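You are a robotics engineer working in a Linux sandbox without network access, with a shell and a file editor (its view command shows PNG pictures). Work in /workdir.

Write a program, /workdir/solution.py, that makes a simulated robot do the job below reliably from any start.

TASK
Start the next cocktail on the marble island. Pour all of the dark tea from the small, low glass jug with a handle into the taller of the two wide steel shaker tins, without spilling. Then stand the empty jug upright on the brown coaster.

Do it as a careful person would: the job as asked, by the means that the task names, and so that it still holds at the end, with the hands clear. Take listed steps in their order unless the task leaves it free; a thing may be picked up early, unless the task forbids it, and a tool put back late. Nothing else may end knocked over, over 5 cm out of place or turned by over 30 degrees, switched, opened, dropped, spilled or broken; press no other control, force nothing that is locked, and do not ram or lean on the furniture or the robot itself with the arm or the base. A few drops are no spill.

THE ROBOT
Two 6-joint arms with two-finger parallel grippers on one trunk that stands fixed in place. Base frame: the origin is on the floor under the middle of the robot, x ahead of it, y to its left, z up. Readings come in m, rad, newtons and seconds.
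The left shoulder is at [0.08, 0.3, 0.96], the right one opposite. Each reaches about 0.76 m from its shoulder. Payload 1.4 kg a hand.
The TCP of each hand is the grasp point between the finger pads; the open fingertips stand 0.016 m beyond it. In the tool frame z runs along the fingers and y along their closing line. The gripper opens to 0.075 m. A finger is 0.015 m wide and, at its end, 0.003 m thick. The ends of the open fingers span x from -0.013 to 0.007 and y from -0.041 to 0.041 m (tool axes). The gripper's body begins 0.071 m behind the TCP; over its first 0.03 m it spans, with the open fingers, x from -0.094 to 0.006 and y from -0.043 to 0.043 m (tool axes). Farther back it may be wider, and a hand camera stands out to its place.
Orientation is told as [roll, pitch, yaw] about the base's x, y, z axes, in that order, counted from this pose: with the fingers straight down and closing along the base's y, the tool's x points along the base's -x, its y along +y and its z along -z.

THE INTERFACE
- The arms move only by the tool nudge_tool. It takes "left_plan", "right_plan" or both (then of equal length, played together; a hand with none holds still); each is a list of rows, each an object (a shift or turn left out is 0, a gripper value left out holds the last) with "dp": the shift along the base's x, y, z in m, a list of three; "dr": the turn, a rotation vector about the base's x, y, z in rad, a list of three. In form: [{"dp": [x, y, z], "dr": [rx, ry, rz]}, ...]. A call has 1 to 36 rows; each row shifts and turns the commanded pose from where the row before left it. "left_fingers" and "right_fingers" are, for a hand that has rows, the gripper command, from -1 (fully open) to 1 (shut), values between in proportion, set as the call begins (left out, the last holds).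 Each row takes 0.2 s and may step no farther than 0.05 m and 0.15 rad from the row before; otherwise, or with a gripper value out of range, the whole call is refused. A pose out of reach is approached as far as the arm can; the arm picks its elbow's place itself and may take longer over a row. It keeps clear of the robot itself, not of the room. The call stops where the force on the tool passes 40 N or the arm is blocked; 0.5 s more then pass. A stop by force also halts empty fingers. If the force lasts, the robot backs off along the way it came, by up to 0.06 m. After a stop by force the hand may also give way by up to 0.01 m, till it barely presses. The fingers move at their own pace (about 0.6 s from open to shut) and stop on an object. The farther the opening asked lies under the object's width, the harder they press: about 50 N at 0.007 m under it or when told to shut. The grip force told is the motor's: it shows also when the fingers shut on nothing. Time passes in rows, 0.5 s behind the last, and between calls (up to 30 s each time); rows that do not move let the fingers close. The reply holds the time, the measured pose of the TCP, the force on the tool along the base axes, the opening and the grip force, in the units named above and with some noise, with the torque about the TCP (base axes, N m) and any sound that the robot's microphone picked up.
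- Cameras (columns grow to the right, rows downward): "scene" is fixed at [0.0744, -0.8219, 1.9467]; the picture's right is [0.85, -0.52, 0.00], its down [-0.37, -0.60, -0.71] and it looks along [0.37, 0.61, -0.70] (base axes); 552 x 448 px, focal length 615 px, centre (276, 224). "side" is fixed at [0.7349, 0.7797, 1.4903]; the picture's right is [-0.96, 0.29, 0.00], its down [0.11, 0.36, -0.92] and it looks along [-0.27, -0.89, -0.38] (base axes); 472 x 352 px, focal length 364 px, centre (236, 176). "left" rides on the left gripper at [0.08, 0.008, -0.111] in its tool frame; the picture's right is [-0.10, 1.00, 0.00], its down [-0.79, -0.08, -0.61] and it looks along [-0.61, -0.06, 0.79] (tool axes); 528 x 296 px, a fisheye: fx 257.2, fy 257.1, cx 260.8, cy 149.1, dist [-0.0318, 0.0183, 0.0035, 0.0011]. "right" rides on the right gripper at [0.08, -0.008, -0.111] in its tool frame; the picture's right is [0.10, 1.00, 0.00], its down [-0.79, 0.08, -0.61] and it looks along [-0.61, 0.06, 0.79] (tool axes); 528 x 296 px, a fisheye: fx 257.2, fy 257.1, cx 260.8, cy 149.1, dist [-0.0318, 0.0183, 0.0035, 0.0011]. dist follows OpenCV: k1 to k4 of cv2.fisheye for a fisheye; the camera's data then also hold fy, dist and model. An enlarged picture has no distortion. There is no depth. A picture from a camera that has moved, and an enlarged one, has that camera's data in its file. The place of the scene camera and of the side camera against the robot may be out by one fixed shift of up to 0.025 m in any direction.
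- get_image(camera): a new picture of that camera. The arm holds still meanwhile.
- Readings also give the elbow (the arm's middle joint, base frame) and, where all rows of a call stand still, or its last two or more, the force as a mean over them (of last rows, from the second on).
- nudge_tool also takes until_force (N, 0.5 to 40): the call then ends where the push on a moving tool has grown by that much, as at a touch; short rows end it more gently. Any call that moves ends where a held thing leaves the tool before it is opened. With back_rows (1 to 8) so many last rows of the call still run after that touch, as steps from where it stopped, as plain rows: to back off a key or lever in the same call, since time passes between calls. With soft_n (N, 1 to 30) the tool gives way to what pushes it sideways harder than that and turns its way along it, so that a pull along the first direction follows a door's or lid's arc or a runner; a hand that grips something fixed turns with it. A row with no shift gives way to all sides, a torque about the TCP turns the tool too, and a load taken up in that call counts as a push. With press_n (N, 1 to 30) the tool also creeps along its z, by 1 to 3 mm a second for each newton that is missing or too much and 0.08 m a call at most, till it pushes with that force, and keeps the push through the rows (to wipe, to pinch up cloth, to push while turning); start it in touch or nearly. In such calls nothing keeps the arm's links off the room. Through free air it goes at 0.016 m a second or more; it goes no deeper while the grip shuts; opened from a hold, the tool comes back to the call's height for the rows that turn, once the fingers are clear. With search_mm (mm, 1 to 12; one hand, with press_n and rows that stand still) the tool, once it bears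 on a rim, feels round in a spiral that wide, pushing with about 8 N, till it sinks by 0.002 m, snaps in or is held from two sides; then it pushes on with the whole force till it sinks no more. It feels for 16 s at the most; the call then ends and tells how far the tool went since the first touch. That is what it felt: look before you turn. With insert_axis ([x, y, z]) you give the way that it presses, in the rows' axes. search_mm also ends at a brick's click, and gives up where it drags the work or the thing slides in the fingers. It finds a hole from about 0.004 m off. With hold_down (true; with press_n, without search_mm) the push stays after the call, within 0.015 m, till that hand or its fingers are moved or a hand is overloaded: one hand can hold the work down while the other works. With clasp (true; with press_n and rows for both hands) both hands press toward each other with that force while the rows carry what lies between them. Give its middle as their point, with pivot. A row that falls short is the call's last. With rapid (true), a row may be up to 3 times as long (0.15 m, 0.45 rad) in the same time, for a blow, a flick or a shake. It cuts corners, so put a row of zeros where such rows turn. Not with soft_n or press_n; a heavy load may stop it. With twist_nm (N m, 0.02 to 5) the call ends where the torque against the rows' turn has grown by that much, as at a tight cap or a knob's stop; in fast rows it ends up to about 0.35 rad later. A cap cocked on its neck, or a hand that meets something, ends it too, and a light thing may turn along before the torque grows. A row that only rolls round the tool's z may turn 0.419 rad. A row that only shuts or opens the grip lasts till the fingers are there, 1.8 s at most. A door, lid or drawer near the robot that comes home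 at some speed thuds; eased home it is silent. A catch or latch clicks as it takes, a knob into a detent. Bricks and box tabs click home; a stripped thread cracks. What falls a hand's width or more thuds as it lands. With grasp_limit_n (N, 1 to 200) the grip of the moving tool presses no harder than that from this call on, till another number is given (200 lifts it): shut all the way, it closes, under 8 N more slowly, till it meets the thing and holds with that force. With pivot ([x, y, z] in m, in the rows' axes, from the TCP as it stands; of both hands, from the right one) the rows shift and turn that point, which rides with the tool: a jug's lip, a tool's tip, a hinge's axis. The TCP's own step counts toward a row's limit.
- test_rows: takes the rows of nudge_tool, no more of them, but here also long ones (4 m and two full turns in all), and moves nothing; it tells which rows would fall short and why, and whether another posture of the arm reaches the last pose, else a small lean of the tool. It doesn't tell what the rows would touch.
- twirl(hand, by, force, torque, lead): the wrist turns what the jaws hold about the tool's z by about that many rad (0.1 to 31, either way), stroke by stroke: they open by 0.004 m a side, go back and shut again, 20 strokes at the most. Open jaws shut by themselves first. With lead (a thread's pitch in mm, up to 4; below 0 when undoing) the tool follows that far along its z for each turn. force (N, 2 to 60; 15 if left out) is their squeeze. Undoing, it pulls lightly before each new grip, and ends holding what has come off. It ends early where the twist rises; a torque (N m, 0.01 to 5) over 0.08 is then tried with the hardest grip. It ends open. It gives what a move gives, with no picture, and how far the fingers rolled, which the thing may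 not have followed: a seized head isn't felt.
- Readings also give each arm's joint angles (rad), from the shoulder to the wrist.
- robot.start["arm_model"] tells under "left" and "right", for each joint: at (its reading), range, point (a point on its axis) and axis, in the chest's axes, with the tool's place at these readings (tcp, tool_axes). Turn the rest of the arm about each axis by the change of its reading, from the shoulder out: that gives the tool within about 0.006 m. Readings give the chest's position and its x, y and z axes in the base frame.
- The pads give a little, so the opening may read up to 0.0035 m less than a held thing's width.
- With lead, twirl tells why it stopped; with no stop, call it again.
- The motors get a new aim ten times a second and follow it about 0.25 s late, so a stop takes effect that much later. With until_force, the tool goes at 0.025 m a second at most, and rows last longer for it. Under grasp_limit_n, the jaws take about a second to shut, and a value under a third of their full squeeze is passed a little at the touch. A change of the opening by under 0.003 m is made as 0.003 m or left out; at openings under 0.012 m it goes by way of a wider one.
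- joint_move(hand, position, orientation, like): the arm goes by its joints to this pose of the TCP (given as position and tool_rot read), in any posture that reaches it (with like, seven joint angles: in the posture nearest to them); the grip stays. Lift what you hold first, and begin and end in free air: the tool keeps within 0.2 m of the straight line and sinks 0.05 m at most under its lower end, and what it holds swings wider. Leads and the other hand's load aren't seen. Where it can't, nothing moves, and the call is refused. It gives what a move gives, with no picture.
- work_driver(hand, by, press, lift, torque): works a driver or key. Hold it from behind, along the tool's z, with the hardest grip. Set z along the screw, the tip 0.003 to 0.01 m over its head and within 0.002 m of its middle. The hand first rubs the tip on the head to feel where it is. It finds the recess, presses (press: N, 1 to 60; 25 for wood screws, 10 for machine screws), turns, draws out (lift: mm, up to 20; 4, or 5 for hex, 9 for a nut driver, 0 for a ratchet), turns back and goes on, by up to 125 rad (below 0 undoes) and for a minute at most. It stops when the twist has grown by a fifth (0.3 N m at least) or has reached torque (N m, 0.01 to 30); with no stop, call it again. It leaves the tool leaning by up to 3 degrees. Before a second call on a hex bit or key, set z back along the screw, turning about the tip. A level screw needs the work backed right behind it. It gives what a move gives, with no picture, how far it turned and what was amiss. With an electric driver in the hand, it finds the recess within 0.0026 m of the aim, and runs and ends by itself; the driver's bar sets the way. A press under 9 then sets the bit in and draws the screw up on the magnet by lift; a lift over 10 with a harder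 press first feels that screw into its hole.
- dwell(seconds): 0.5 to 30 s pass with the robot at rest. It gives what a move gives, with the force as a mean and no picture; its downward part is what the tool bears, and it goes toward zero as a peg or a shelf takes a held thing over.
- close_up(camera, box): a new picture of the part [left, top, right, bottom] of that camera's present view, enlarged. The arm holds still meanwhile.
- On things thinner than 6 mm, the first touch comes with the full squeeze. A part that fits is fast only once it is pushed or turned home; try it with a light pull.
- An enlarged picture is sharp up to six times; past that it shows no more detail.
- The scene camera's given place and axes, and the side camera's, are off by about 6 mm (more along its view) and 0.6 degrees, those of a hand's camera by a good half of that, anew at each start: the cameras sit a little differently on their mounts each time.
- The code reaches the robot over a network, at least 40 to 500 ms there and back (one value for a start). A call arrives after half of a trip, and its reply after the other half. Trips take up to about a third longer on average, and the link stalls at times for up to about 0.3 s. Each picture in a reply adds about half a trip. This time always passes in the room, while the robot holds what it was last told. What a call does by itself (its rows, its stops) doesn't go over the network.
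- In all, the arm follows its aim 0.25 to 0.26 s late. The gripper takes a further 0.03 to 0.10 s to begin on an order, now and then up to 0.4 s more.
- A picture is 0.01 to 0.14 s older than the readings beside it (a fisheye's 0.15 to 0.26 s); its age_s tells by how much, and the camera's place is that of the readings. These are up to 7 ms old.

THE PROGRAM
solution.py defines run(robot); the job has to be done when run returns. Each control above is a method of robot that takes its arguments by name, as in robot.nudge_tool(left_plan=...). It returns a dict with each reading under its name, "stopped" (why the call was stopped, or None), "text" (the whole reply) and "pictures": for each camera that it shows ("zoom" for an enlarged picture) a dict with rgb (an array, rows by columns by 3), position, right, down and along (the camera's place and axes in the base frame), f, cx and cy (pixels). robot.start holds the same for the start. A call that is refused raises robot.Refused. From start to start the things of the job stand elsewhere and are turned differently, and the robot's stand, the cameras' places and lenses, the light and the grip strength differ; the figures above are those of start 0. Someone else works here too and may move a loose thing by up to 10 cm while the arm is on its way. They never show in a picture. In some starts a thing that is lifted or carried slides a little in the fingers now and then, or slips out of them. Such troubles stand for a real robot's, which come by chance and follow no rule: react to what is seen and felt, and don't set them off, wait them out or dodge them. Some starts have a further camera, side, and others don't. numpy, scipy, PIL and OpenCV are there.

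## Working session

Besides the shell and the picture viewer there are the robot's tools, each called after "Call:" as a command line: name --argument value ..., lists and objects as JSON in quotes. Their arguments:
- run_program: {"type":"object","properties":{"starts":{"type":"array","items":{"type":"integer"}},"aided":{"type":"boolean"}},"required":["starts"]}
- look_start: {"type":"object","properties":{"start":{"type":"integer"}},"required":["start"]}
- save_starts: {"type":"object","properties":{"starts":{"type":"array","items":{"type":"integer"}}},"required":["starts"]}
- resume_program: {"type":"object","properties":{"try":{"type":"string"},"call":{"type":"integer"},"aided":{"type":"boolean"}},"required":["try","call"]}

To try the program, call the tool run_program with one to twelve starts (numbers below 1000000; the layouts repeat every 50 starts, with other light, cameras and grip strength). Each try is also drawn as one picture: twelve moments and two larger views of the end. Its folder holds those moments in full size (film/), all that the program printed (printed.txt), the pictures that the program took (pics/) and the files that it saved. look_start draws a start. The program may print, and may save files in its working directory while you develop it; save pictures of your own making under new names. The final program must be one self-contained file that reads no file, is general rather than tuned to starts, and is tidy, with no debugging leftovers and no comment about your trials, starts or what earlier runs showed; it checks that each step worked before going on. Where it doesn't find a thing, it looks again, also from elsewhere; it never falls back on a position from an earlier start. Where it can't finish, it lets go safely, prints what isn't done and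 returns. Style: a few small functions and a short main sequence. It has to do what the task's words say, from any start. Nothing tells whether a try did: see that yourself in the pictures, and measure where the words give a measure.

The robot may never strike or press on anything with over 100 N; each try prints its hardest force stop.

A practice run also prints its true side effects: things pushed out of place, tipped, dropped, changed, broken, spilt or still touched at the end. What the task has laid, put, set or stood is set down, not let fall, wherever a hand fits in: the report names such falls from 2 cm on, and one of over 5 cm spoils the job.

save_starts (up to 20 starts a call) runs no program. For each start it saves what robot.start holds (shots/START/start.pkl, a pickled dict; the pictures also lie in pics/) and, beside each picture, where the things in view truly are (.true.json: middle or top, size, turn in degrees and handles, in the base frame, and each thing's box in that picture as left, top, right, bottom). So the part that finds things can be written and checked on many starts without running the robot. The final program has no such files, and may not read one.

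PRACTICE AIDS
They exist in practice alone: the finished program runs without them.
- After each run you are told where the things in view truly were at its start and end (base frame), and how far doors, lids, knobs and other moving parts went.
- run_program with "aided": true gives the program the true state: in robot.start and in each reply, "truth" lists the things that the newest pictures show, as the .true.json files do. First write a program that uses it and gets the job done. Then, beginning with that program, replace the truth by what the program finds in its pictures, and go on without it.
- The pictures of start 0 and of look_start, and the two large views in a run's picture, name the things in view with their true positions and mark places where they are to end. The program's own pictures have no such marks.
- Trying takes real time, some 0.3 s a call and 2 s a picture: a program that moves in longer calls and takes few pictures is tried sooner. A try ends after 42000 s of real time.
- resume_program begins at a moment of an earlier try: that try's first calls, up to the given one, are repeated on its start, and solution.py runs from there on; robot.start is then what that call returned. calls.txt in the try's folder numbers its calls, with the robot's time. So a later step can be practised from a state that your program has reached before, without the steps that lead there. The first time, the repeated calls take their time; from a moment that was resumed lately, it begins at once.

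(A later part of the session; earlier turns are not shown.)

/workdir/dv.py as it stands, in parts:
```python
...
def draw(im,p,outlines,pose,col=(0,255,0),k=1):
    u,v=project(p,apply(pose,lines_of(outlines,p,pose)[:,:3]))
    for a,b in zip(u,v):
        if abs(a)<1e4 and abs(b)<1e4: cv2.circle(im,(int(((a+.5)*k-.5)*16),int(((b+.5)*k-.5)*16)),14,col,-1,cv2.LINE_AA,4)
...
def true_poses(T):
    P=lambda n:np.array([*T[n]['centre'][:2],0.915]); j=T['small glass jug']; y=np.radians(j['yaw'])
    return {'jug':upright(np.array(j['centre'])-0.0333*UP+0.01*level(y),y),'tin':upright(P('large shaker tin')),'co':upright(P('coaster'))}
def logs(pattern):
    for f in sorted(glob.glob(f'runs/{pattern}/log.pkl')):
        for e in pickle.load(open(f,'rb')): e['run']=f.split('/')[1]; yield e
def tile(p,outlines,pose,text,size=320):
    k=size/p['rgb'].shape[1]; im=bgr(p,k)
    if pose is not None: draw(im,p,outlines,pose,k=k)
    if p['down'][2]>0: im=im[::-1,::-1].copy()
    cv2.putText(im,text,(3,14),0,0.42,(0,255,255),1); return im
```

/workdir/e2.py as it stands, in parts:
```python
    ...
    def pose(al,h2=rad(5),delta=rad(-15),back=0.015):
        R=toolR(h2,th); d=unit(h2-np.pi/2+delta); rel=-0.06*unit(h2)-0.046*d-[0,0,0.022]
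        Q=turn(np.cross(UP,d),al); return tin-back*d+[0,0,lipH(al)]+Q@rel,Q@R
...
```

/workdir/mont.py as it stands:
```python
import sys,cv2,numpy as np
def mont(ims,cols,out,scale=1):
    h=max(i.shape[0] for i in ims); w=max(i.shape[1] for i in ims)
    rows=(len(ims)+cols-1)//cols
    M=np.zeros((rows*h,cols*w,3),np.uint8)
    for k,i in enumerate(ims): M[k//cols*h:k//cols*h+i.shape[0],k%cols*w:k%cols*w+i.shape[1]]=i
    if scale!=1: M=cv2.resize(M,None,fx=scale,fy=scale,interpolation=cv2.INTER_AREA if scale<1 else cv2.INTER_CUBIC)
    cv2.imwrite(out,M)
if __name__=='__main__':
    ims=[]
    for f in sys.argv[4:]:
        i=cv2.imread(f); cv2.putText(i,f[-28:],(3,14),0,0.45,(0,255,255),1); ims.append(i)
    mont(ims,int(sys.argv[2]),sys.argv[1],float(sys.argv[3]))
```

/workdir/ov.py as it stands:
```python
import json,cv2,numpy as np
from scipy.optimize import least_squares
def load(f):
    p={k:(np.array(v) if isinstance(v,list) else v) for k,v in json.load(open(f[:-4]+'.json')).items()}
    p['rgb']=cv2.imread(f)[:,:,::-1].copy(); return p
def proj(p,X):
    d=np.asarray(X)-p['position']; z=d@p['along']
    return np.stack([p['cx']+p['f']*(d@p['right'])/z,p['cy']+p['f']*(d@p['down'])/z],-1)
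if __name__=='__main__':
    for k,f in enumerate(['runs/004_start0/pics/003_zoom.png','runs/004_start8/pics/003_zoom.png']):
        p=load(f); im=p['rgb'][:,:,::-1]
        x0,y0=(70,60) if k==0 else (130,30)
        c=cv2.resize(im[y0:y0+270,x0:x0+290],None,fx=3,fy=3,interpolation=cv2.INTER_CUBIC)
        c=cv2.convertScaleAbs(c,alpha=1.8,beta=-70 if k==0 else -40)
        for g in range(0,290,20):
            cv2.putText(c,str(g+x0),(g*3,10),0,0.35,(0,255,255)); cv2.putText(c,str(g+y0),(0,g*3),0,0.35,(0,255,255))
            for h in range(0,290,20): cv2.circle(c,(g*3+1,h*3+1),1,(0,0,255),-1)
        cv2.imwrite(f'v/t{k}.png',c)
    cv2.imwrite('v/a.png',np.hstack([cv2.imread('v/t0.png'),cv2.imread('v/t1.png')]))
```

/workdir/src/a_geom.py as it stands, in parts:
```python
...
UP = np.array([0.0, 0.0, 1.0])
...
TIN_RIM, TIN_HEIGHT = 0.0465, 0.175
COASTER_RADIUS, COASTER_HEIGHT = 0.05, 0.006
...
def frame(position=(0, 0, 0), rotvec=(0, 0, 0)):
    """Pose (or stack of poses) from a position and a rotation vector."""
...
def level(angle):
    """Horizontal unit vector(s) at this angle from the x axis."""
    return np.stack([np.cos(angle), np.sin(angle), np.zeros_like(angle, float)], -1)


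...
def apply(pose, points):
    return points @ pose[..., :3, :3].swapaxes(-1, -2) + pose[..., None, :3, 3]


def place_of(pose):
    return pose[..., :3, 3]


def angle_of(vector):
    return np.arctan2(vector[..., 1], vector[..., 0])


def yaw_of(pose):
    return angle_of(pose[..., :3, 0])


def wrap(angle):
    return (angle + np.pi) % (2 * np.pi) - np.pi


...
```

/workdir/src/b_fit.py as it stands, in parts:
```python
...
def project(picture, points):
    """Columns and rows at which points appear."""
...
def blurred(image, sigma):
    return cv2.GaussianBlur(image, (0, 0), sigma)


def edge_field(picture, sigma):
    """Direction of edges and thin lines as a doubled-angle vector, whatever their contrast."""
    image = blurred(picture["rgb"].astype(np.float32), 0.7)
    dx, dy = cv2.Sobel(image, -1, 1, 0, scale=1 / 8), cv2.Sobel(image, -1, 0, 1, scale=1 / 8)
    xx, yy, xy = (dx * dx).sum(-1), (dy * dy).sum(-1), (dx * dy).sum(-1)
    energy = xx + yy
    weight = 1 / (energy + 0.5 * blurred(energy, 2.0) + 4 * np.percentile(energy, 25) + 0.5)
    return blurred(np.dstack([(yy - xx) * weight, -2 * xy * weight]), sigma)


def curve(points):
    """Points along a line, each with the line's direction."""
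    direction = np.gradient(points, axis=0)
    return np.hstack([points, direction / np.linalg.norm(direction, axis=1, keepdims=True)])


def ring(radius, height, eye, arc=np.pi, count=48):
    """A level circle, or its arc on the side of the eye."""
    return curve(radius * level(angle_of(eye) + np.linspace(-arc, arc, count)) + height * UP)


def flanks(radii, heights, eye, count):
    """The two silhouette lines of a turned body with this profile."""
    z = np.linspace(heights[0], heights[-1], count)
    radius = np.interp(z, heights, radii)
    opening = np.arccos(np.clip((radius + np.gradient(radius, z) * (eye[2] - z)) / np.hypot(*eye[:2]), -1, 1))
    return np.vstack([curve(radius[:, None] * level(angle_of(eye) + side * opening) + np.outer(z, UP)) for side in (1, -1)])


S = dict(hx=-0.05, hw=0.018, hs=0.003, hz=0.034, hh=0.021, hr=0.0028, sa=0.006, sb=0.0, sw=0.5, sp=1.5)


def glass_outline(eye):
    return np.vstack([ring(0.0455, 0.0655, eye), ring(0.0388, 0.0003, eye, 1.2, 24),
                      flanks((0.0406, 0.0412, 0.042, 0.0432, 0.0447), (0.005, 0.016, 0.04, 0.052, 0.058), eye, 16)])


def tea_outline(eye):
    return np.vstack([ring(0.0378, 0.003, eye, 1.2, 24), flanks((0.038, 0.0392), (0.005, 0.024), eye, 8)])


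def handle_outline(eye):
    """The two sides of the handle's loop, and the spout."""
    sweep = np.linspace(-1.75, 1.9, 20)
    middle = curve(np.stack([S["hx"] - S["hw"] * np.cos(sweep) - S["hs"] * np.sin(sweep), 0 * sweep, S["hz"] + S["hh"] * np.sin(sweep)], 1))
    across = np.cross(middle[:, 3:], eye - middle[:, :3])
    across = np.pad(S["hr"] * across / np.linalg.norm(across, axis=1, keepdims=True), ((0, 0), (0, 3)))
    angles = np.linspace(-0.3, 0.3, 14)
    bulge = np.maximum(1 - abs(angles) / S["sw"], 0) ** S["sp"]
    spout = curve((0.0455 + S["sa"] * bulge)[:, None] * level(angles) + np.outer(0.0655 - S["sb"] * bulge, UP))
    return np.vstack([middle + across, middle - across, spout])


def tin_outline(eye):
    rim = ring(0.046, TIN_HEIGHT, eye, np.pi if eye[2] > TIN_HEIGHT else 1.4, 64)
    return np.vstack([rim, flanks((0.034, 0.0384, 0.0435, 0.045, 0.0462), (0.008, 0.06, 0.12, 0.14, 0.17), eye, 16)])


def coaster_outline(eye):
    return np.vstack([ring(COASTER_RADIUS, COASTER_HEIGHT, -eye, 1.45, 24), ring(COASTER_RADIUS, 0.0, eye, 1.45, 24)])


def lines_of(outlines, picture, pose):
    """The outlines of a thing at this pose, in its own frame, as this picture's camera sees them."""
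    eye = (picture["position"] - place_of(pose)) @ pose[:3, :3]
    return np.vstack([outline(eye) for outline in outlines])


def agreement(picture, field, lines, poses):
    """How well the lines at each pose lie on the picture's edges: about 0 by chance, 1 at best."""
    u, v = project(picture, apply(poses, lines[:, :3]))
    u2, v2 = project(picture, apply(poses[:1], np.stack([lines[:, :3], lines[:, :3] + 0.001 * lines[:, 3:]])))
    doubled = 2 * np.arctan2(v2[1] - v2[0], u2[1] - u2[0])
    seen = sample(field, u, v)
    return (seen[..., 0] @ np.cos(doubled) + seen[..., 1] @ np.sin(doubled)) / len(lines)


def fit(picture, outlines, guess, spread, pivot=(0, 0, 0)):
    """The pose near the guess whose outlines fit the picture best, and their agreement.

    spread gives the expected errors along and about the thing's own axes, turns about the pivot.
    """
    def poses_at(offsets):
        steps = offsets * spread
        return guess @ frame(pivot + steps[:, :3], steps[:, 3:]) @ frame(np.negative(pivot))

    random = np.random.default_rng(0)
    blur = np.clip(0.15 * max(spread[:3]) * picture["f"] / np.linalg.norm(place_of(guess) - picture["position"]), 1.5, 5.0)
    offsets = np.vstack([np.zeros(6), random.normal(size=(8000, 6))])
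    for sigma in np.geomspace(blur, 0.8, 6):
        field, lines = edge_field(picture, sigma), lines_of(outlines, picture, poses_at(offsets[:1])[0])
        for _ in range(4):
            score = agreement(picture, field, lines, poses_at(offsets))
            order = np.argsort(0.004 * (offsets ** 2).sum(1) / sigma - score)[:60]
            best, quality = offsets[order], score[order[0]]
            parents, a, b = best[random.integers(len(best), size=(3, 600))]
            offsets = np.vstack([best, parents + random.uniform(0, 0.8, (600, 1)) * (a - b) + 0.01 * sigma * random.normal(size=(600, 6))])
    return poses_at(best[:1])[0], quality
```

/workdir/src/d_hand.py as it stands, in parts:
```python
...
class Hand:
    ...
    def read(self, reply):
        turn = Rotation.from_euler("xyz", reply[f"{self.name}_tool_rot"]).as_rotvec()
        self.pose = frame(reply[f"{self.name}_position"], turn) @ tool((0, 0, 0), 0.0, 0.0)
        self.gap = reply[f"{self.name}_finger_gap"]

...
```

View /workdir/v/a.png

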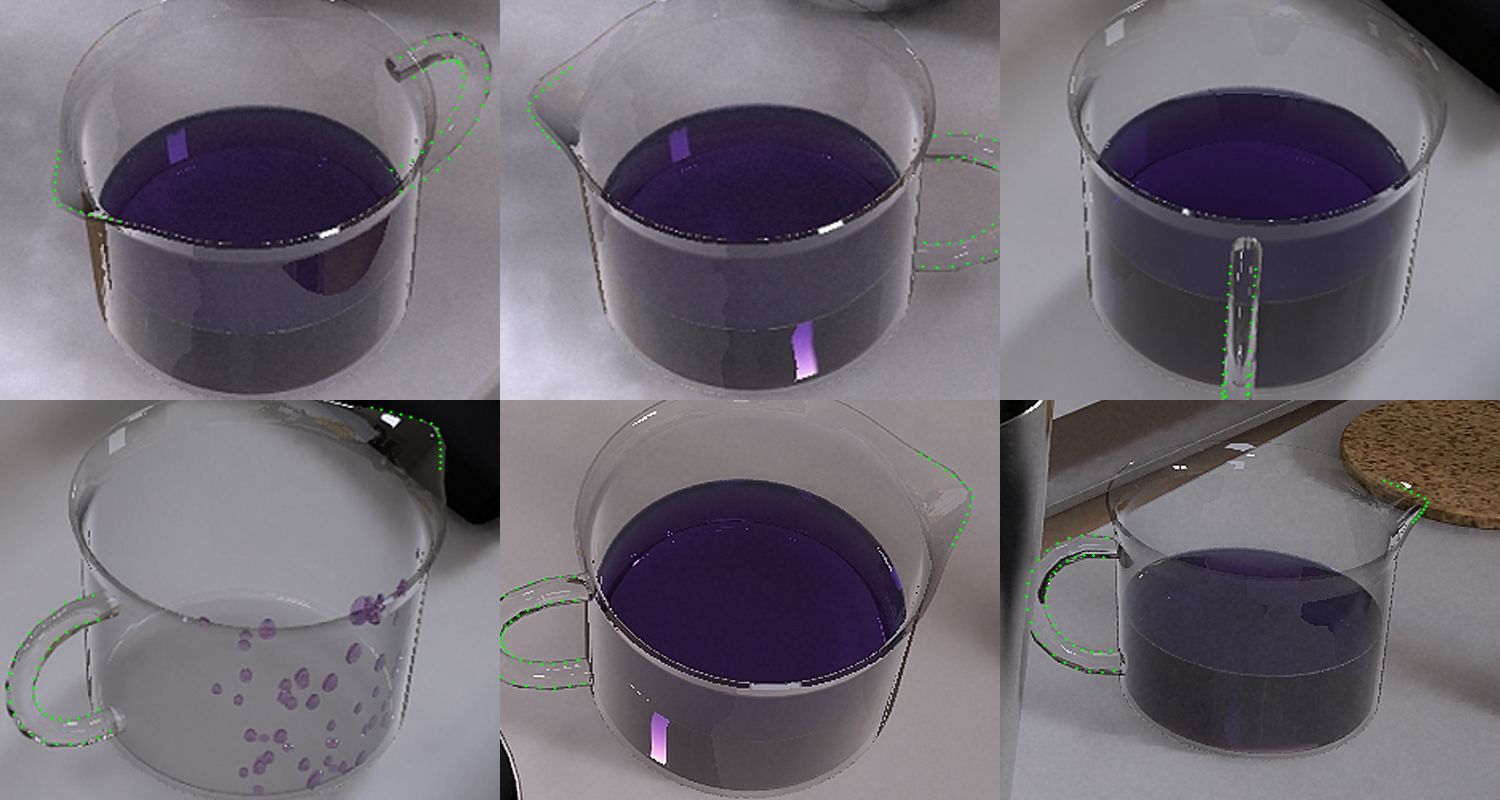

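```bash
cd /workdir && python3 - <<'EOF'
s=open('src/b_fit.py').read()
a=s.index('def edge_field'); b=s.index('def curve(')
s=s[:a]+'''P = dict(pre=0.7, loc=0.5, locs=2.0, noise=4.0, floor=0.5, dog=0.0, dens=1.0, N=8000, keep=60, kids=600, gens=4, stages=6, blurmax=5.0, last=0.8, prior=0.004)


def edge_field(picture, sigma):
    """Direction of edges and thin lines as a doubled-angle vector, whatever their contrast."""
    image = blurred(picture["rgb"].astype(np.float32), P["pre"])
    dx, dy = cv2.Sobel(image, -1, 1, 0, scale=1 / 8), cv2.Sobel(image, -1, 0, 1, scale=1 / 8)
    xx, yy, xy = (dx * dx).sum(-1), (dy * dy).sum(-1), (dx * dy).sum(-1)
    energy = xx + yy
    weight = 1 / (energy + P["loc"] * blurred(energy, P["locs"]) + P["noise"] * np.percentile(energy[::3, ::3], 25) + P["floor"])
    field = np.dstack([(yy - xx) * weight, -2 * xy * weight])
    return blurred(field, sigma) - P["dog"] * blurred(field, 3 * sigma + 2)


'''+s[b:]
a=s.index('S = dict('); b=s.index('def glass_outline')
s=s[:a]+'def n(k): return int(k*P["dens"])\n\n\n'+s[b:]
a=s.index('def glass_outline'); b=s.index('def lines_of')
s=s[:a]+'''def glass_outline(eye):
    return np.vstack([ring(0.0455, 0.0655, eye, np.pi, n(48)), ring(0.0388, 0.0003, eye, 1.2, n(24)),
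                      flanks((0.0406, 0.0412, 0.042, 0.0432, 0.0447), (0.005, 0.016, 0.04, 0.052, 0.058), eye, n(16))])


def tea_outline(eye):
    return np.vstack([ring(0.0378, 0.003, eye, 1.2, n(24)), flanks((0.038, 0.0392), (0.005, 0.024), eye, n(8))])


def handle_outline(eye):
    """The two sides of the handle's loop, and the spout."""
    sweep = np.linspace(-1.75, 1.9, n(20))
    loop = curve(np.outer(np.cos(sweep), (-0.0182, 0, 0)) + np.outer(np.sin(sweep), (-0.0033, 0, 0.0204)) + (-0.0502, 0, 0.0344))
    across = np.cross(loop[:, 3:], eye - loop[:, :3])
    across = np.pad(0.003 * across / np.linalg.norm(across, axis=1, keepdims=True), ((0, 0), (0, 3)))
    angles = np.linspace(-0.3, 0.3, n(14))
    spout = curve((0.0546 - 0.024 * abs(angles))[:, None] * level(angles) + 0.0653 * UP)
    return np.vstack([loop + across, loop - across, spout])


def tin_outline(eye):
    rim = ring(0.046, TIN_HEIGHT, eye, np.pi, n(64))
    return np.vstack([rim, flanks((0.034, 0.0384, 0.0435, 0.045, 0.0462), (0.008, 0.06, 0.12, 0.14, 0.17), eye, n(16))])


def coaster_outline(eye):
    return np.vstack([ring(COASTER_RADIUS, COASTER_HEIGHT, -eye, 1.45, n(24)), ring(COASTER_RADIUS, 0.0, eye, 1.45, n(24))])


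'''+s[b:]
a=s.index('    random = np.random')
s=s[:a]+'''    random = np.random.default_rng(0)
    blur = np.clip(0.15 * max(spread[:3]) * picture["f"] / np.linalg.norm(place_of(guess) - picture["position"]), 1.5, P["blurmax"])
    offsets = np.vstack([np.zeros(6), random.normal(size=(P["N"], 6))])
    for sigma in np.geomspace(blur, P["last"], P["stages"]):
        field, lines = edge_field(picture, sigma), lines_of(outlines, picture, poses_at(offsets[:1])[0])
        for _ in range(P["gens"]):
            score = agreement(picture, field, lines, poses_at(offsets))
            order = np.argsort(P["prior"] * (offsets ** 2).sum(1) / sigma - score)[:P["keep"]]
            best, quality = offsets[order], score[order[0]]
            parents, a, b = best[random.integers(len(best), size=(3, P["kids"]))]
            offsets = np.vstack([best, parents + random.uniform(0, 0.8, (P["kids"], 1)) * (a - b) + 0.01 * sigma * random.normal(size=(P["kids"], 6))])
    return poses_at(best[:1])[0], quality
'''
open('src/b_fit.py','w').write(s)
EOF
cat > bench.py <<'EOF'
exec(open('dv.py').read())
from multiprocessing import Pool
cv2.setNumThreads(1)
FIX=np.array([.008,.008,.008,.005,.005,.05]); FAR=np.array([.02,.02,.02,.04,.04,.08]); NEAR=np.array([.01,.01,.012,.04,.04,.07]); HELD=np.array([.006,.003,.008,.03,.12,.04])
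def items(pattern):
    out=[]
    for run in sorted({e['run'] for e in logs(pattern)}):
        full=True
        for e in logs(run):
            tag=e['tag']; full&=not tag.startswith('pour')
            for k,z in e['zoom'].items():
                if z is None or k not in('jug','held'): continue
                O=['glass_outline','handle_outline']+['tea_outline']*full
                if k=='held':
                    if e['gap']<0.003 or tag=='liftW': continue
                    T,sp,pv,g=e['pose']@np.linalg.inv(e['grip']),HELD,(-0.059,0,0.044),'held'
                else:
                    T,pv=true_poses(e['truth'])['jug'],(0,0,0.033)
                    g,sp=('fixed',FAR*[1,1,1,.12,.12,.6]) if e['camera'] in('scene','side') else ('look',FAR) if tag.startswith('look') else (tag[:2],NEAR)
                out.append(dict(id=f"{run[:3]}.{run[9:]} {tag} {e['camera'][:2]}",g=g+('' if full else '0'),z=z,O=O,T=T,sp=sp,pv=np.array(pv)))
    return out
def O(d): return [globals()[o] for o in d['O']]
def one(a):
    i,k,par=a; P.update(par); d=IT[i]; r=np.random.default_rng(i*100+k).normal(size=6)*d['sp']*0.7
    base=d.get('F',d['T']); r*=1.4 if 'F' in d else 0.8
    return fit(d['z'],O(d),base@frame(d['pv']+r[:3],r[3:])@frame(-d['pv']),d['sp'],d['pv'])
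def err(d,F,G):
    c=np.array([[0,0,0.033]]); a,b=apply(F,c)[0]-d['z']['position'],apply(G,c)[0]-d['z']['position']; n=np.linalg.norm
    return np.array([1000*n(a/n(a)-b/n(b))*n(b),100*(n(a)/n(b)-1),np.degrees(np.arccos(min(1,F[:3,2]@G[:3,2]))),np.degrees(wrap(yaw_of(np.linalg.inv(G)@F)))])
def bad(d,F):
    e=abs(err(d,F,d['F'])); return e[0]>3 or e[1]>2.5 or e[2]>4 or e[3]>6
def runall(par,K,idx):
    with Pool(2) as p: R=p.map(one,[(i,k,par) for i in idx for k in range(K)],chunksize=4)
    return [R[j*K:(j+1)*K] for j in range(len(idx))]
EOF
cat > t7.py <<'EOF'
exec(open('bench.py').read())
IT=items('009*'); print(len(IT)); t0=time.time()
par=dict(P,dens=2,dog=0.5,N=12000,keep=100,kids=900,gens=5)
R=runall(par,4,range(len(IT))); print(time.time()-t0)
for d,r in zip(IT,R):
    d['F'],d['q']=max(r,key=lambda a:a[1]); d['nbad']=sum(bad(d,F) for F,q in r)
pickle.dump(IT,open('v/IT.pkl','wb'))
for g in sorted({d['g'] for d in IT}):
    s=[d for d in IT if d['g']==g]; print(g,len(s),'bad',sum(d['nbad'] for d in s),'q',np.sort([d['q'] for d in s]).round(2)[[0,len(s)//2,-1]])
EOF
OMP_NUM_THREADS=1 OPENBLAS_NUM_THREADS=1 python3 t7.py
```

```text
112
160.983300447464
at 11 bad 3 q [0.17 0.2  0.22]
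at0 1 bad 1 q [0.19 0.19 0.19]
cl 7 bad 4 q [0.17 0.22 0.23]
cl0 1 bad 0 q [0.2 0.2 0.2]
fixed 22 bad 9 q [0.12 0.26 0.31]
fixed0 8 bad 1 q [0.23 0.24 0.27]
held 13 bad 4 q [0.17 0.2  0.24]
held0 14 bad 7 q [0.15 0.18 0.23]
look 17 bad 8 q [0.25 0.28 0.31]
look0 1 bad 0 q [0.27 0.27 0.27]
ne 11 bad 6 q [0.23 0.24 0.3 ]
ne0 1 bad 0 q [0.25 0.25 0.25]
of 1 bad 0 q [0.19 0.19 0.19]
of0 4 bad 0 q [0.19 0.21 0.28]
```

```bash
cd /workdir && cat > t8.py <<'EOF'
exec(open('bench.py').read())
IT=pickle.load(open('v/IT.pkl','rb'))
sel=[d for d in IT if d['nbad']>=2]+[d for d in IT if d['nbad']==1]
ims=[]
for d in sel[:15]:
    e=err(d,d['F'],d['T']); ims.append(tile(d['z'],O(d),d['F'],f"{d['id']} q{d['q']:.2f} b{d['nbad']} {e[1]:.0f}% {e[2]:.0f}d {e[3]:.0f}y",340)[:270] if d['z']['down'][2]<0 else tile(d['z'],O(d),d['F'],f"{d['id']} q{d['q']:.2f} b{d['nbad']} {e[1]:.0f}% {e[2]:.0f}d {e[3]:.0f}y",340)[:290])
mont(ims,5,'v/a.png')
EOF
python3 t8.py
```

```text
(no output)
```

View /workdir/v/a.png

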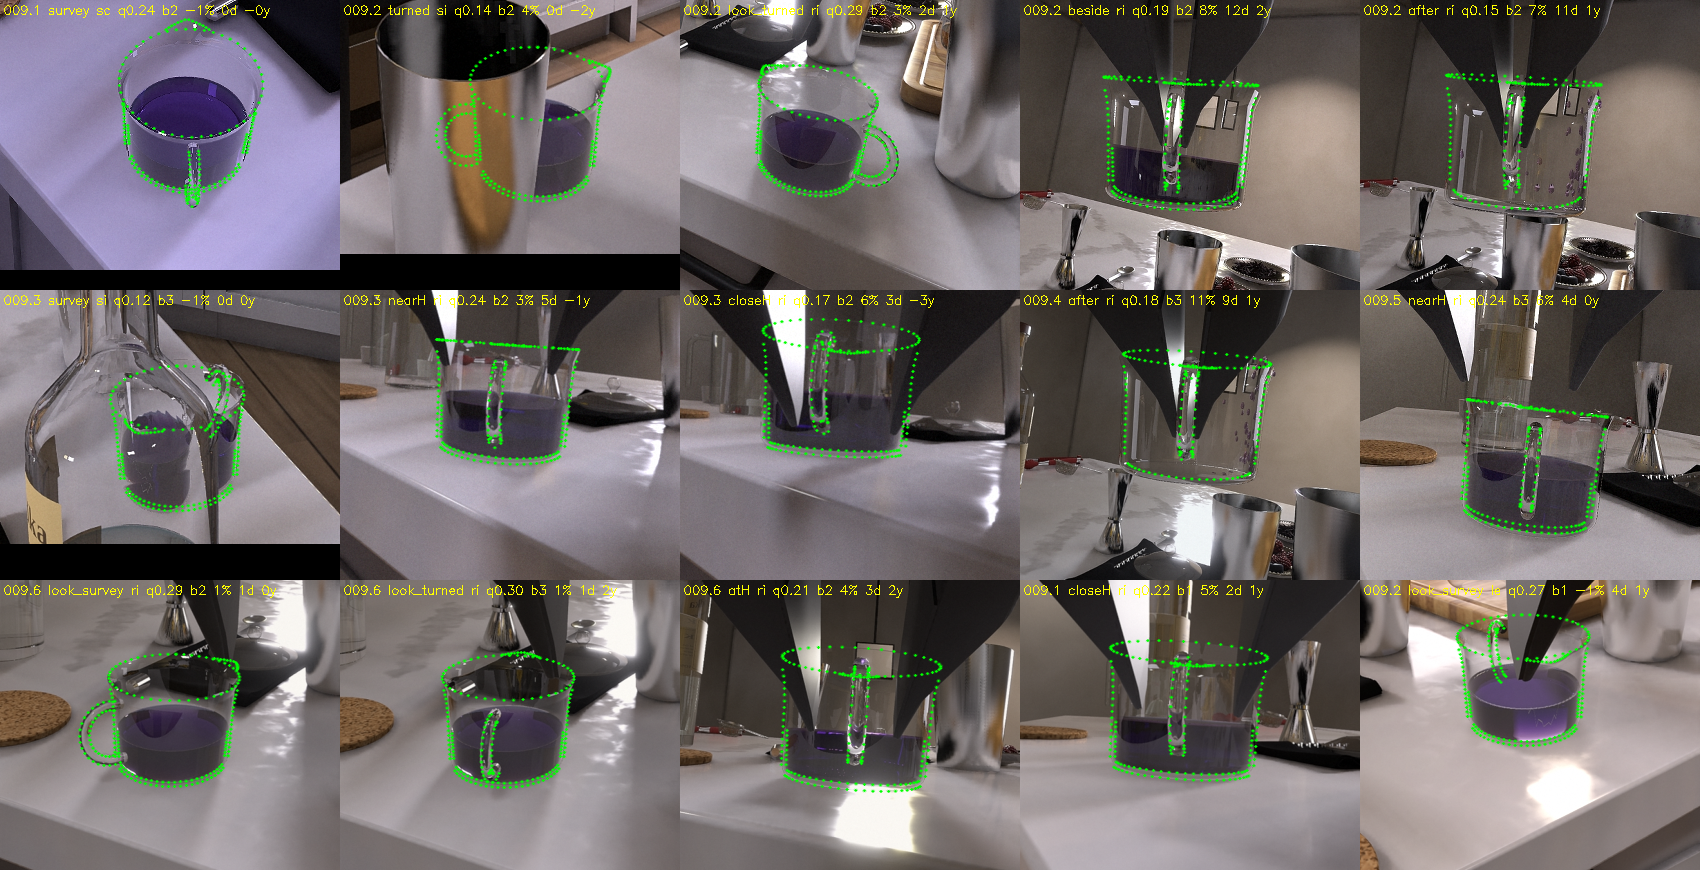

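```bash
cd /workdir && cat > t8.py <<'EOF'
exec(open('bench.py').read())
IT=pickle.load(open('v/IT.pkl','rb'))
ims=[];fs=[]
for d in IT:
    if d['id'] in('009.4 after ri','009.2 beside ri','009.3 closeH ri','009.6 over ri'):
        if len(ims)==4: break
        im=bgr(d['z'])[::-1,::-1][60:380,110:450]; ims.append(cv2.convertScaleAbs(cv2.resize(im,None,fx=1.25,fy=1.25,interpolation=cv2.INTER_CUBIC),alpha=1.5))
        f=edge_field(d['z'],0.5)[::-1,::-1][60:380,110:450]; f=np.dstack([np.clip(f[...,0],0,1),np.abs(f[...,1])*0.7,np.clip(-f[...,0],0,1)])*330
        fs.append(cv2.resize(np.clip(f,0,255).astype(np.uint8),None,fx=1.25,fy=1.25,interpolation=cv2.INTER_CUBIC))
mont(ims+fs,4,'v/a.png')
EOF
python3 t8.py
```

```text
(no output)
```

View /workdir/v/a.png

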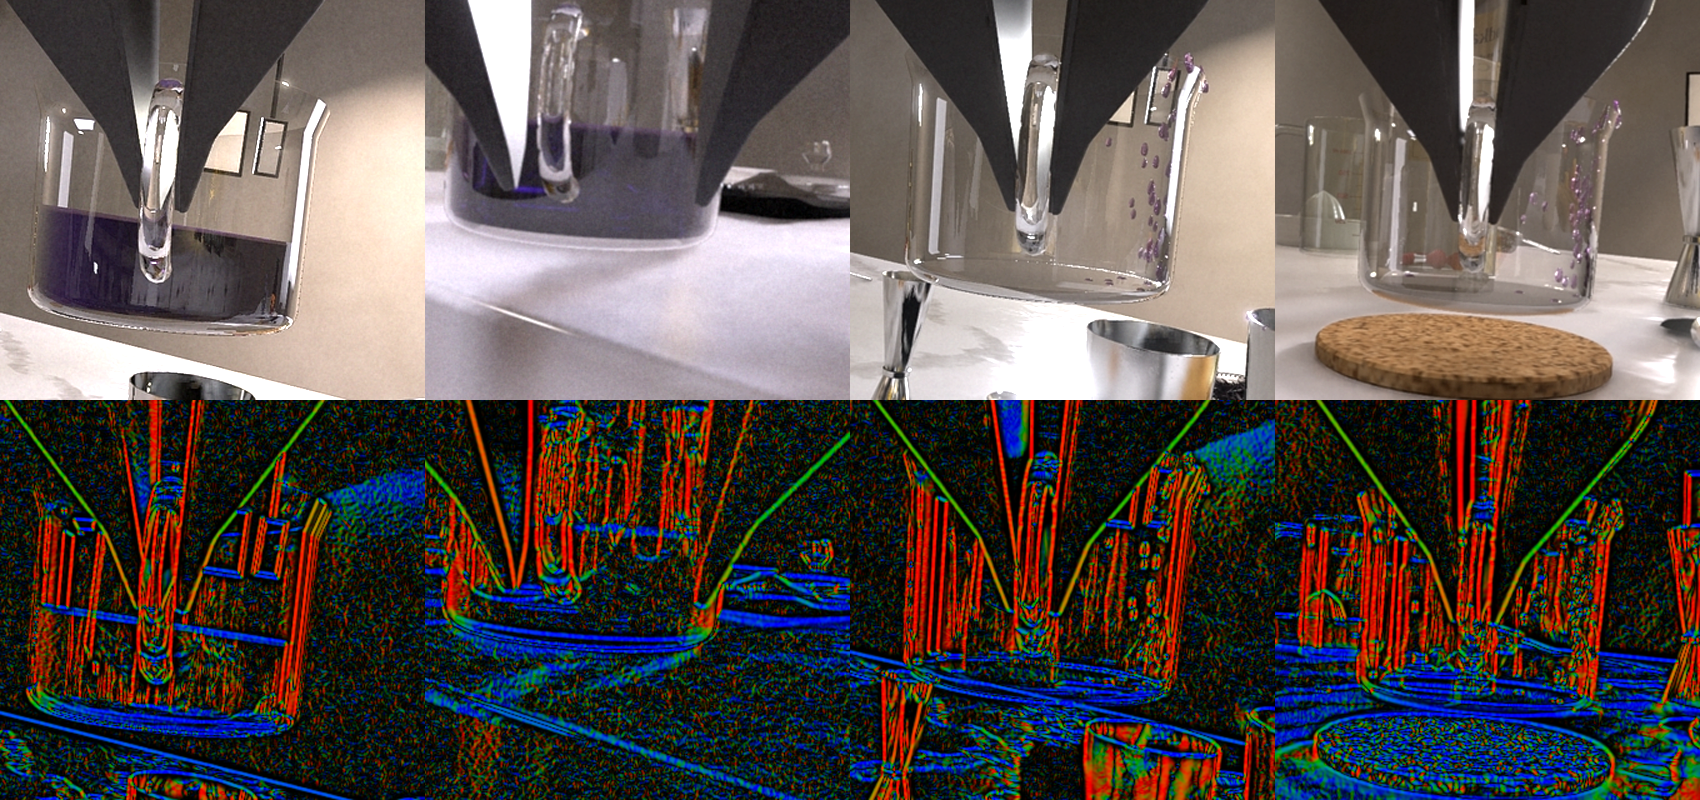

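```bash
cd /workdir && python3 - <<'EOF'
s=open('src/b_fit.py').read()
a=s.index('def ring('); b=s.index('def agreement')
s=s[:a]+'''def n(k): return int(k*P["dens"])


def ring(radii, heights, angles):
    return curve(np.reshape(radii, (-1, 1)) * level(angles) + np.outer(heights, UP))


def flanks(radii, heights, eye, grow):
    """The two silhouette lines of a turned body with this profile."""
    z = np.linspace(heights[0], heights[-1], n(16))
    radius = np.interp(z, heights, radii) + grow
    opening = np.arccos(np.clip((radius + np.gradient(radius, z) * (eye[2] - z)) / np.hypot(*eye[:2]), -1, 1))
    return np.vstack([ring(radius, z, angle_of(eye) + side * opening) for side in (1, -1)])


def glass_outline(eye, grow):
    """The jug's rim, flanks and rounded foot as seen from the eye, swollen by grow."""
    front = np.linspace(-1.5, 1.5, n(32))
    under = np.arctan2(np.cos(front) * np.hypot(*eye[:2]) - 0.04, eye[2])
    corner = max(0.003 + grow, 0.0)
    return np.vstack([ring(0.0455 + grow, 0.0655, np.linspace(0, 2 * np.pi, n(P["rim"]))),
                      ring(P["r0"] + corner * np.cos(under), 0.003 - corner * np.sin(under), angle_of(eye) + front),
                      flanks((0.0406, 0.0412, 0.042, 0.0432, 0.0453), (0.005, 0.016, 0.04, 0.052, 0.061), eye, grow)])


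def handle_outline(eye, grow):
    """The two sides of the handle's loop, and the spout."""
    sweep = np.linspace(-1.75, 1.9, n(20))
    loop = curve(np.outer(np.cos(sweep), (-0.0182, 0, 0)) + np.outer(np.sin(sweep), (-0.0033, 0, 0.0204)) + (-0.0502, 0, 0.0344))
    across = np.cross(loop[:, 3:], eye - loop[:, :3])
    across = np.pad((0.003 + grow) * across / np.linalg.norm(across, axis=1, keepdims=True), ((0, 0), (0, 3)))
    angles = np.linspace(-0.3, 0.3, n(14))
    return np.vstack([loop + across, loop - across, ring(0.0546 + grow - 0.024 * abs(angles), 0.0653, angles)])


def tin_outline(eye, grow):
    return np.vstack([ring(0.046 + grow, TIN_HEIGHT + 0.5 * grow * np.cos(np.linspace(0, 2 * np.pi, n(64))), angle_of(-eye) + np.linspace(0, 2 * np.pi, n(64))),
                      flanks((0.0384, 0.0435, 0.045, 0.0462), (0.06, 0.12, 0.14, 0.17), eye, grow)])


def coaster_outline(eye, grow):
    front = angle_of(eye) + np.linspace(-1.5, 1.5, n(24))
    return np.vstack([ring(COASTER_RADIUS + grow, -0.7 * grow, front), ring(COASTER_RADIUS + grow, COASTER_HEIGHT + 0.7 * grow, front + np.pi)])


def lines_of(outlines, picture, pose, blur=0.0):
    """Points, directions and weights of a thing's outlines: edges belong on them, and not just outside."""
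    eye = (picture["position"] - place_of(pose)) @ pose[:3, :3]
    gap = max(P["gap"], P["gaps"] * blur * np.linalg.norm(eye) / picture["f"])
    return np.vstack([np.pad(outline(eye, grow), ((0, 0), (0, 1)), constant_values=weight)
                      for outline in outlines for grow, weight in ((-gap, P["win"]), (0.0, 1.0), (gap, -P["wout"])) if weight])


'''+s[b:]
s=s.replace('''    u2, v2 = project(picture, apply(poses[:1], np.stack([lines[:, :3], lines[:, :3] + 0.001 * lines[:, 3:]])))''','''    u2, v2 = project(picture, apply(poses[:1], np.stack([lines[:, :3], lines[:, :3] + 0.001 * lines[:, 3:6]])))''')
s=s.replace('''    return (seen[..., 0] @ np.cos(doubled) + seen[..., 1] @ np.sin(doubled)) / len(lines)''','''    weights = lines[:, 6] / (lines[:, 6] == 1).sum()
    return seen[..., 0] @ (weights * np.cos(doubled)) + seen[..., 1] @ (weights * np.sin(doubled))''')
s=s.replace("lines_of(outlines, picture, poses_at(offsets[:1])[0])","lines_of(outlines, picture, poses_at(offsets[:1])[0], sigma)")
s=s.replace("prior=0.004)","prior=0.004, gap=0.0018, gaps=2.0, win=0.3, wout=0.9, rim=48, r0=0.0374)")
open('src/b_fit.py','w').write(s)
s=open('bench.py').read().replace("+['tea_outline']*full","").replace("HELD=np.array([.006,","HELD=np.array([.004,")
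open('bench.py','w').write(s)
s=open('dv.py').read().replace("u,v=project(p,apply(pose,lines_of(outlines,p,pose)[:,:3]))","L=lines_of(outlines,p,pose); u,v=project(p,apply(pose,L[L[:,6]==1][::int(P['dens']),:3]))")
open('dv.py','w').write(s)
EOF
cat > t7.py <<'EOF'
exec(open('bench.py').read())
IT=items('009*'); print(len(IT)); t0=time.time()
par=dict(P,dens=1,N=12000,keep=100,kids=900,gens=4)
R=runall(par,4,range(len(IT))); print(time.time()-t0)
for d,r in zip(IT,R):
    d['F'],d['q']=max(r,key=lambda a:a[1]); d['nbad']=sum(bad(d,F) for F,q in r)
pickle.dump(IT,open('v/IT.pkl','wb'))
for g in sorted({d['g'] for d in IT}):
    s=[d for d in IT if d['g']==g]; print(g,len(s),'bad',sum(d['nbad'] for d in s),'q',np.sort([d['q'] for d in s]).round(2)[[0,len(s)//2,-1]],'range%',np.sort([err(d,d['F'],d['T'])[1] for d in s]).round().astype(int))
for d in IT:
    if d['g'].startswith('held'): r=np.linalg.inv(d['T']@frame(d['pv']))@d['F']@frame(d['pv']); print(d['id'],(1000*r[:3,3]).round(),np.degrees(Rotation.from_matrix(r[:3,:3]).as_rotvec()).round(),end=' | ')
EOF
export OMP_NUM_THREADS=1 OPENBLAS_NUM_THREADS=1; python3 t7.py
```

```text
112
175.93112015724182
at 11 bad 4 q [0.22 0.28 0.37] range% [-3  1  2  3  5  6  6  6  7  7  7]
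at0 1 bad 0 q [0.28 0.28 0.28] range% [3]
cl 7 bad 3 q [0.23 0.26 0.31] range% [3 4 4 5 5 6 6]
cl0 1 bad 0 q [0.31 0.31 0.31] range% [3]
fixed 22 bad 2 q [0.17 0.33 0.42] range% [-9 -3 -2 -2 -2 -2 -1 -1  0  0  0  0  0  1  1  1  2  2  2  2  2  6]
fixed0 8 bad 2 q [0.24 0.33 0.39] range% [-2 -2 -1 -1  0  0  0  2]
held 13 bad 5 q [0.21 0.29 0.33] range% [4 4 5 5 5 6 6 6 6 6 6 7 7]
held0 14 bad 8 q [0.25 0.28 0.31] range% [3 3 3 4 4 4 5 5 6 6 6 6 6 6]
look 17 bad 4 q [0.34 0.38 0.43] range% [-1 -1  0  0  0  0  0  1  1  1  1  1  1  1  2  2  3]
look0 1 bad 0 q [0.38 0.38 0.38] range% [1]
ne 11 bad 4 q [0.27 0.32 0.44] range% [2 2 2 2 3 3 3 4 5 6 6]
ne0 1 bad 0 q [0.33 0.33 0.33] range% [3]
of 1 bad 0 q [0.26 0.26 0.26] range% [2]
of0 4 bad 0 q [0.25 0.3  0.33] range% [3 4 5 6]
009.1 liftH ri [11. -1. 10.] [-1. -4.  1.] | 009.2 liftH ri [11.  5.  6.] [ 1. -5.  1.] | 009.2 beside ri [12.  4.  6.] [ 0. -1.  2.] | 009.2 ready ri [12.  4.  5.] [ 1. -1.  1.] | 009.2 drained ri [11. -3.  7.] [1. 1. 5.] | 009.2 after ri [12.  4.  4.] [-0.  1.  1.] | 009.2 coaster ri [10.  4.  1.] [ 1. -1. -0.] | 009.2 over ri [12.  4.  3.] [-0. -1. -0.] | 009.3 liftH ri [10.  1. -1.] [  1. -11.   0.] | 009.4 liftH ri [10.  4. 11.] [ 1. -5. -2.] | 009.4 beside ri [11. -1. 13.] [ 1. -5.  2.] | 009.4 ready ri [10. -2. 12.] [ 1. -5.  3.] | 009.4 drained ri [10. -7. 13.] [-1. -5.  6.] | 009.4 after ri [ 9.  1. 10.] [-1. -7. -1.] | 009.4 over ri [10. -1. 11.] [-0. -5.  1.] | 009.4 liftH le [ 7.  2. -7.] [1. 2. 1.] | 009.4 coaster le [ 6.  3. -7.] [1. 2. 1.] | 009.4 over le [ 6.  2. -7.] [1. 3. 1.] | 009.6 liftH le [6. 2. 8.] [-0. -3. -0.] | 009.6 over le [8. 1. 5.] [ 0. -7.  1.] | 009.6 liftH ri [ 6. -5.  6.] [-1. -5.  0.] | 009.6 beside ri [8. 1. 5.] [-0. -6. -6.] | 009.6 ready ri [9. 1. 7.] [ 0. -4. -6.]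 | 009.6 drained ri [7. 1. 8.] [ 1. -5. -6.] | 009.6 after ri [ 10. -11.   8.] [-1. -2.  6.] | 009.6 coaster ri [ 7. -1.  6.] [ 0. -6. -4.] | 009.6 over ri [ 6. -5.  5.] [ 1. -6. -1.] | 
```

```bash
cd /workdir && cat > t8.py <<'EOF'
exec(open('bench.py').read())
IT=pickle.load(open('v/IT.pkl','rb'))
sel=sorted(IT,key=lambda d:-d['nbad']-2*(d['g']=='fixed' and abs(err(d,d['F'],d['T'])[1])>4))
ims=[]
for d in sel[:10]:
    e=err(d,d['F'],d['T']); ims.append(tile(d['z'],O(d),d['F'],f"{d['id']} q{d['q']:.2f} b{d['nbad']} {e[1]:.0f}% {e[2]:.0f}d {e[3]:.0f}y",340)[:270])
mont(ims,5,'v/a.png')
EOF
python3 t8.py
```

```text
(no output)
```

View /workdir/v/a.png

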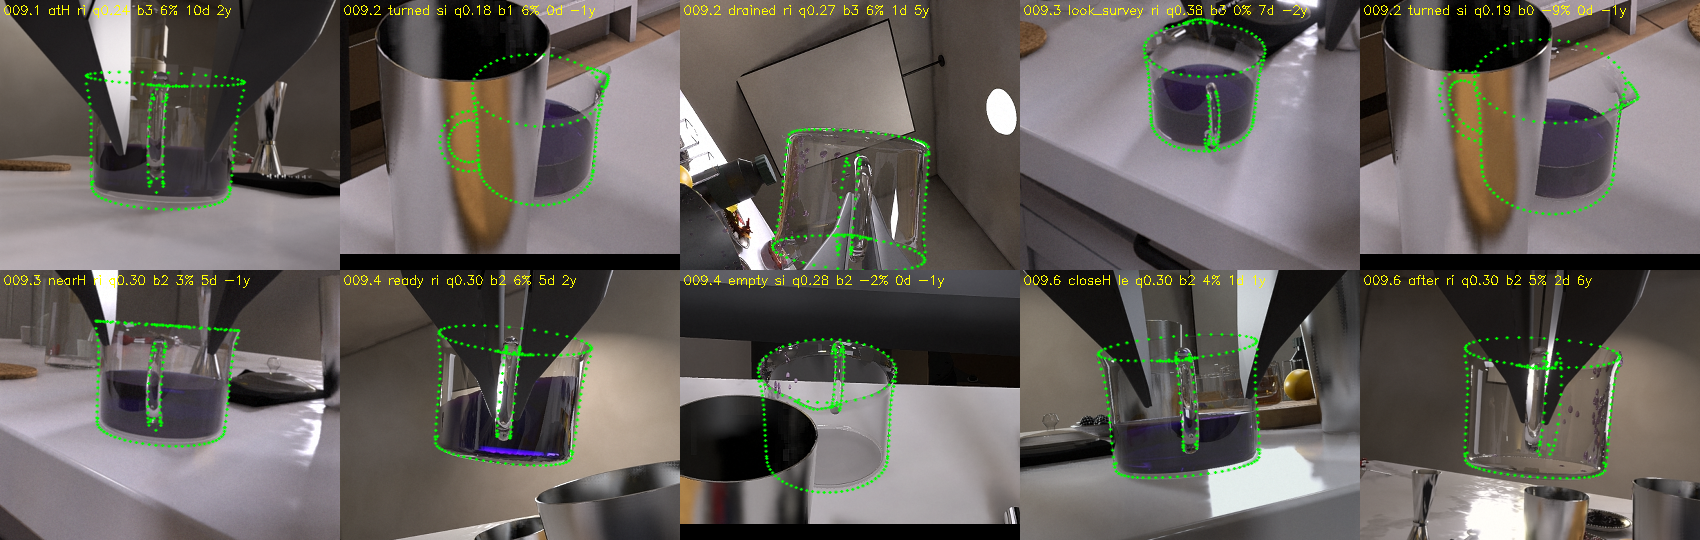

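```bash
cd /workdir && cat >> bench.py <<'EOF'
def bad(d,F):
    e=abs(err(d,F,d['F']))
    if d['g'][:4] in('fixe','look'): return e[0]>3 or e[1]>3 or e[3]>8
    pts=np.array([[-0.059,0,0.044],[0,-0.046,0.066],[0,0,0]]); return np.linalg.norm(apply(F,pts)-apply(d['F'],pts),axis=1).max()>0.006
EOF
cat > t9.py <<'EOF'
exec(open('bench.py').read())
IT=[d for d in pickle.load(open('v/IT.pkl','rb')) if d['q']>0.2 and 'drained' not in d['id']]
base=dict(P,N=6000,keep=60,kids=500,gens=3,stages=6)
for ch in eval(sys.argv[1]):
    t0=time.time(); R=runall(dict(base,**ch),1,range(len(IT))); B={}
    for d,r in zip(IT,R):
        g=d['g'].rstrip('0'); g='close' if g in('at','cl','of') else g; B[g]=B.get(g,0)+sum(bad(d,F) for F,q in r)
    print(ch,{k:int(v) for k,v in B.items()},sum(B.values()),'q',np.mean([q for r in R for F,q in r]).round(3),round(time.time()-t0),flush=True)
EOF
export OMP_NUM_THREADS=1 OPENBLAS_NUM_THREADS=1; python3 t9.py "[{},dict(blurmax=8),dict(blurmax=3),dict(win=0),dict(win=0.6),dict(wout=0.6),dict(gaps=1.3),dict(gaps=3),dict(noise=2,floor=0.2),dict(noise=8),dict(loc=0.2),dict(loc=1.5),dict(pre=1.0),dict(dens=1.7),dict(last=1.2),dict(prior=0.01),dict(keep=150,kids=800),dict(gens=6),dict(rim=24)]"
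```

```text
{} {'fixed': 0, 'look': 1, 'ne': 0, 'close': 2, 'held': 2} 5 q 0.318 20
{'blurmax': 8} {'fixed': 0, 'look': 1, 'ne': 0, 'close': 2, 'held': 2} 5 q 0.317 20
{'blurmax': 3} {'fixed': 2, 'look': 2, 'ne': 0, 'close': 4, 'held': 2} 10 q 0.318 21
{'win': 0} {'fixed': 1, 'look': 1, 'ne': 1, 'close': 2, 'held': 2} 7 q 0.251 16
{'win': 0.6} {'fixed': 0, 'look': 1, 'ne': 0, 'close': 4, 'held': 1} 6 q 0.389 21
{'wout': 0.6} {'fixed': 0, 'look': 1, 'ne': 2, 'close': 2, 'held': 4} 9 q 0.329 21
{'gaps': 1.3} {'fixed': 1, 'look': 1, 'ne': 0, 'close': 1, 'held': 2} 5 q 0.317 21
{'gaps': 3} {'fixed': 0, 'look': 2, 'ne': 3, 'close': 2, 'held': 1} 8 q 0.313 19
{'noise': 2, 'floor': 0.2} {'fixed': 0, 'look': 1, 'ne': 0, 'close': 3, 'held': 2} 6 q 0.321 18
{'noise': 8} {'fixed': 0, 'look': 1, 'ne': 0, 'close': 2, 'held': 2} 5 q 0.311 19
{'loc': 0.2} {'fixed': 0, 'look': 1, 'ne': 0, 'close': 3, 'held': 2} 6 q 0.389 21
{'loc': 1.5} {'fixed': 0, 'look': 1, 'ne': 0, 'close': 2, 'held': 1} 4 q 0.207 21
{'pre': 1.0} {'fixed': 0, 'look': 1, 'ne': 2, 'close': 7, 'held': 2} 12 q 0.324 20
{'dens': 1.7} {'fixed': 0, 'look': 1, 'ne': 0, 'close': 2, 'held': 1} 4 q 0.312 31
{'last': 1.2} {'fixed': 0, 'look': 1, 'ne': 1, 'close': 1, 'held': 2} 5 q 0.284 22
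{'prior': 0.01} {'fixed': 0, 'look': 1, 'ne': 0, 'close': 4, 'held': 2} 7 q 0.313 23
{'keep': 150, 'kids': 800} {'fixed': 0, 'look': 1, 'ne': 1, 'close': 3, 'held': 1} 6 q 0.318 28
{'gens': 6} {'fixed': 0, 'look': 1, 'ne': 1, 'close': 2, 'held': 2} 6 q 0.317 31
{'rim': 24} {'fixed': 1, 'look': 1, 'ne': 0, 'close': 3, 'held': 2} 7 q 0.346 21
```

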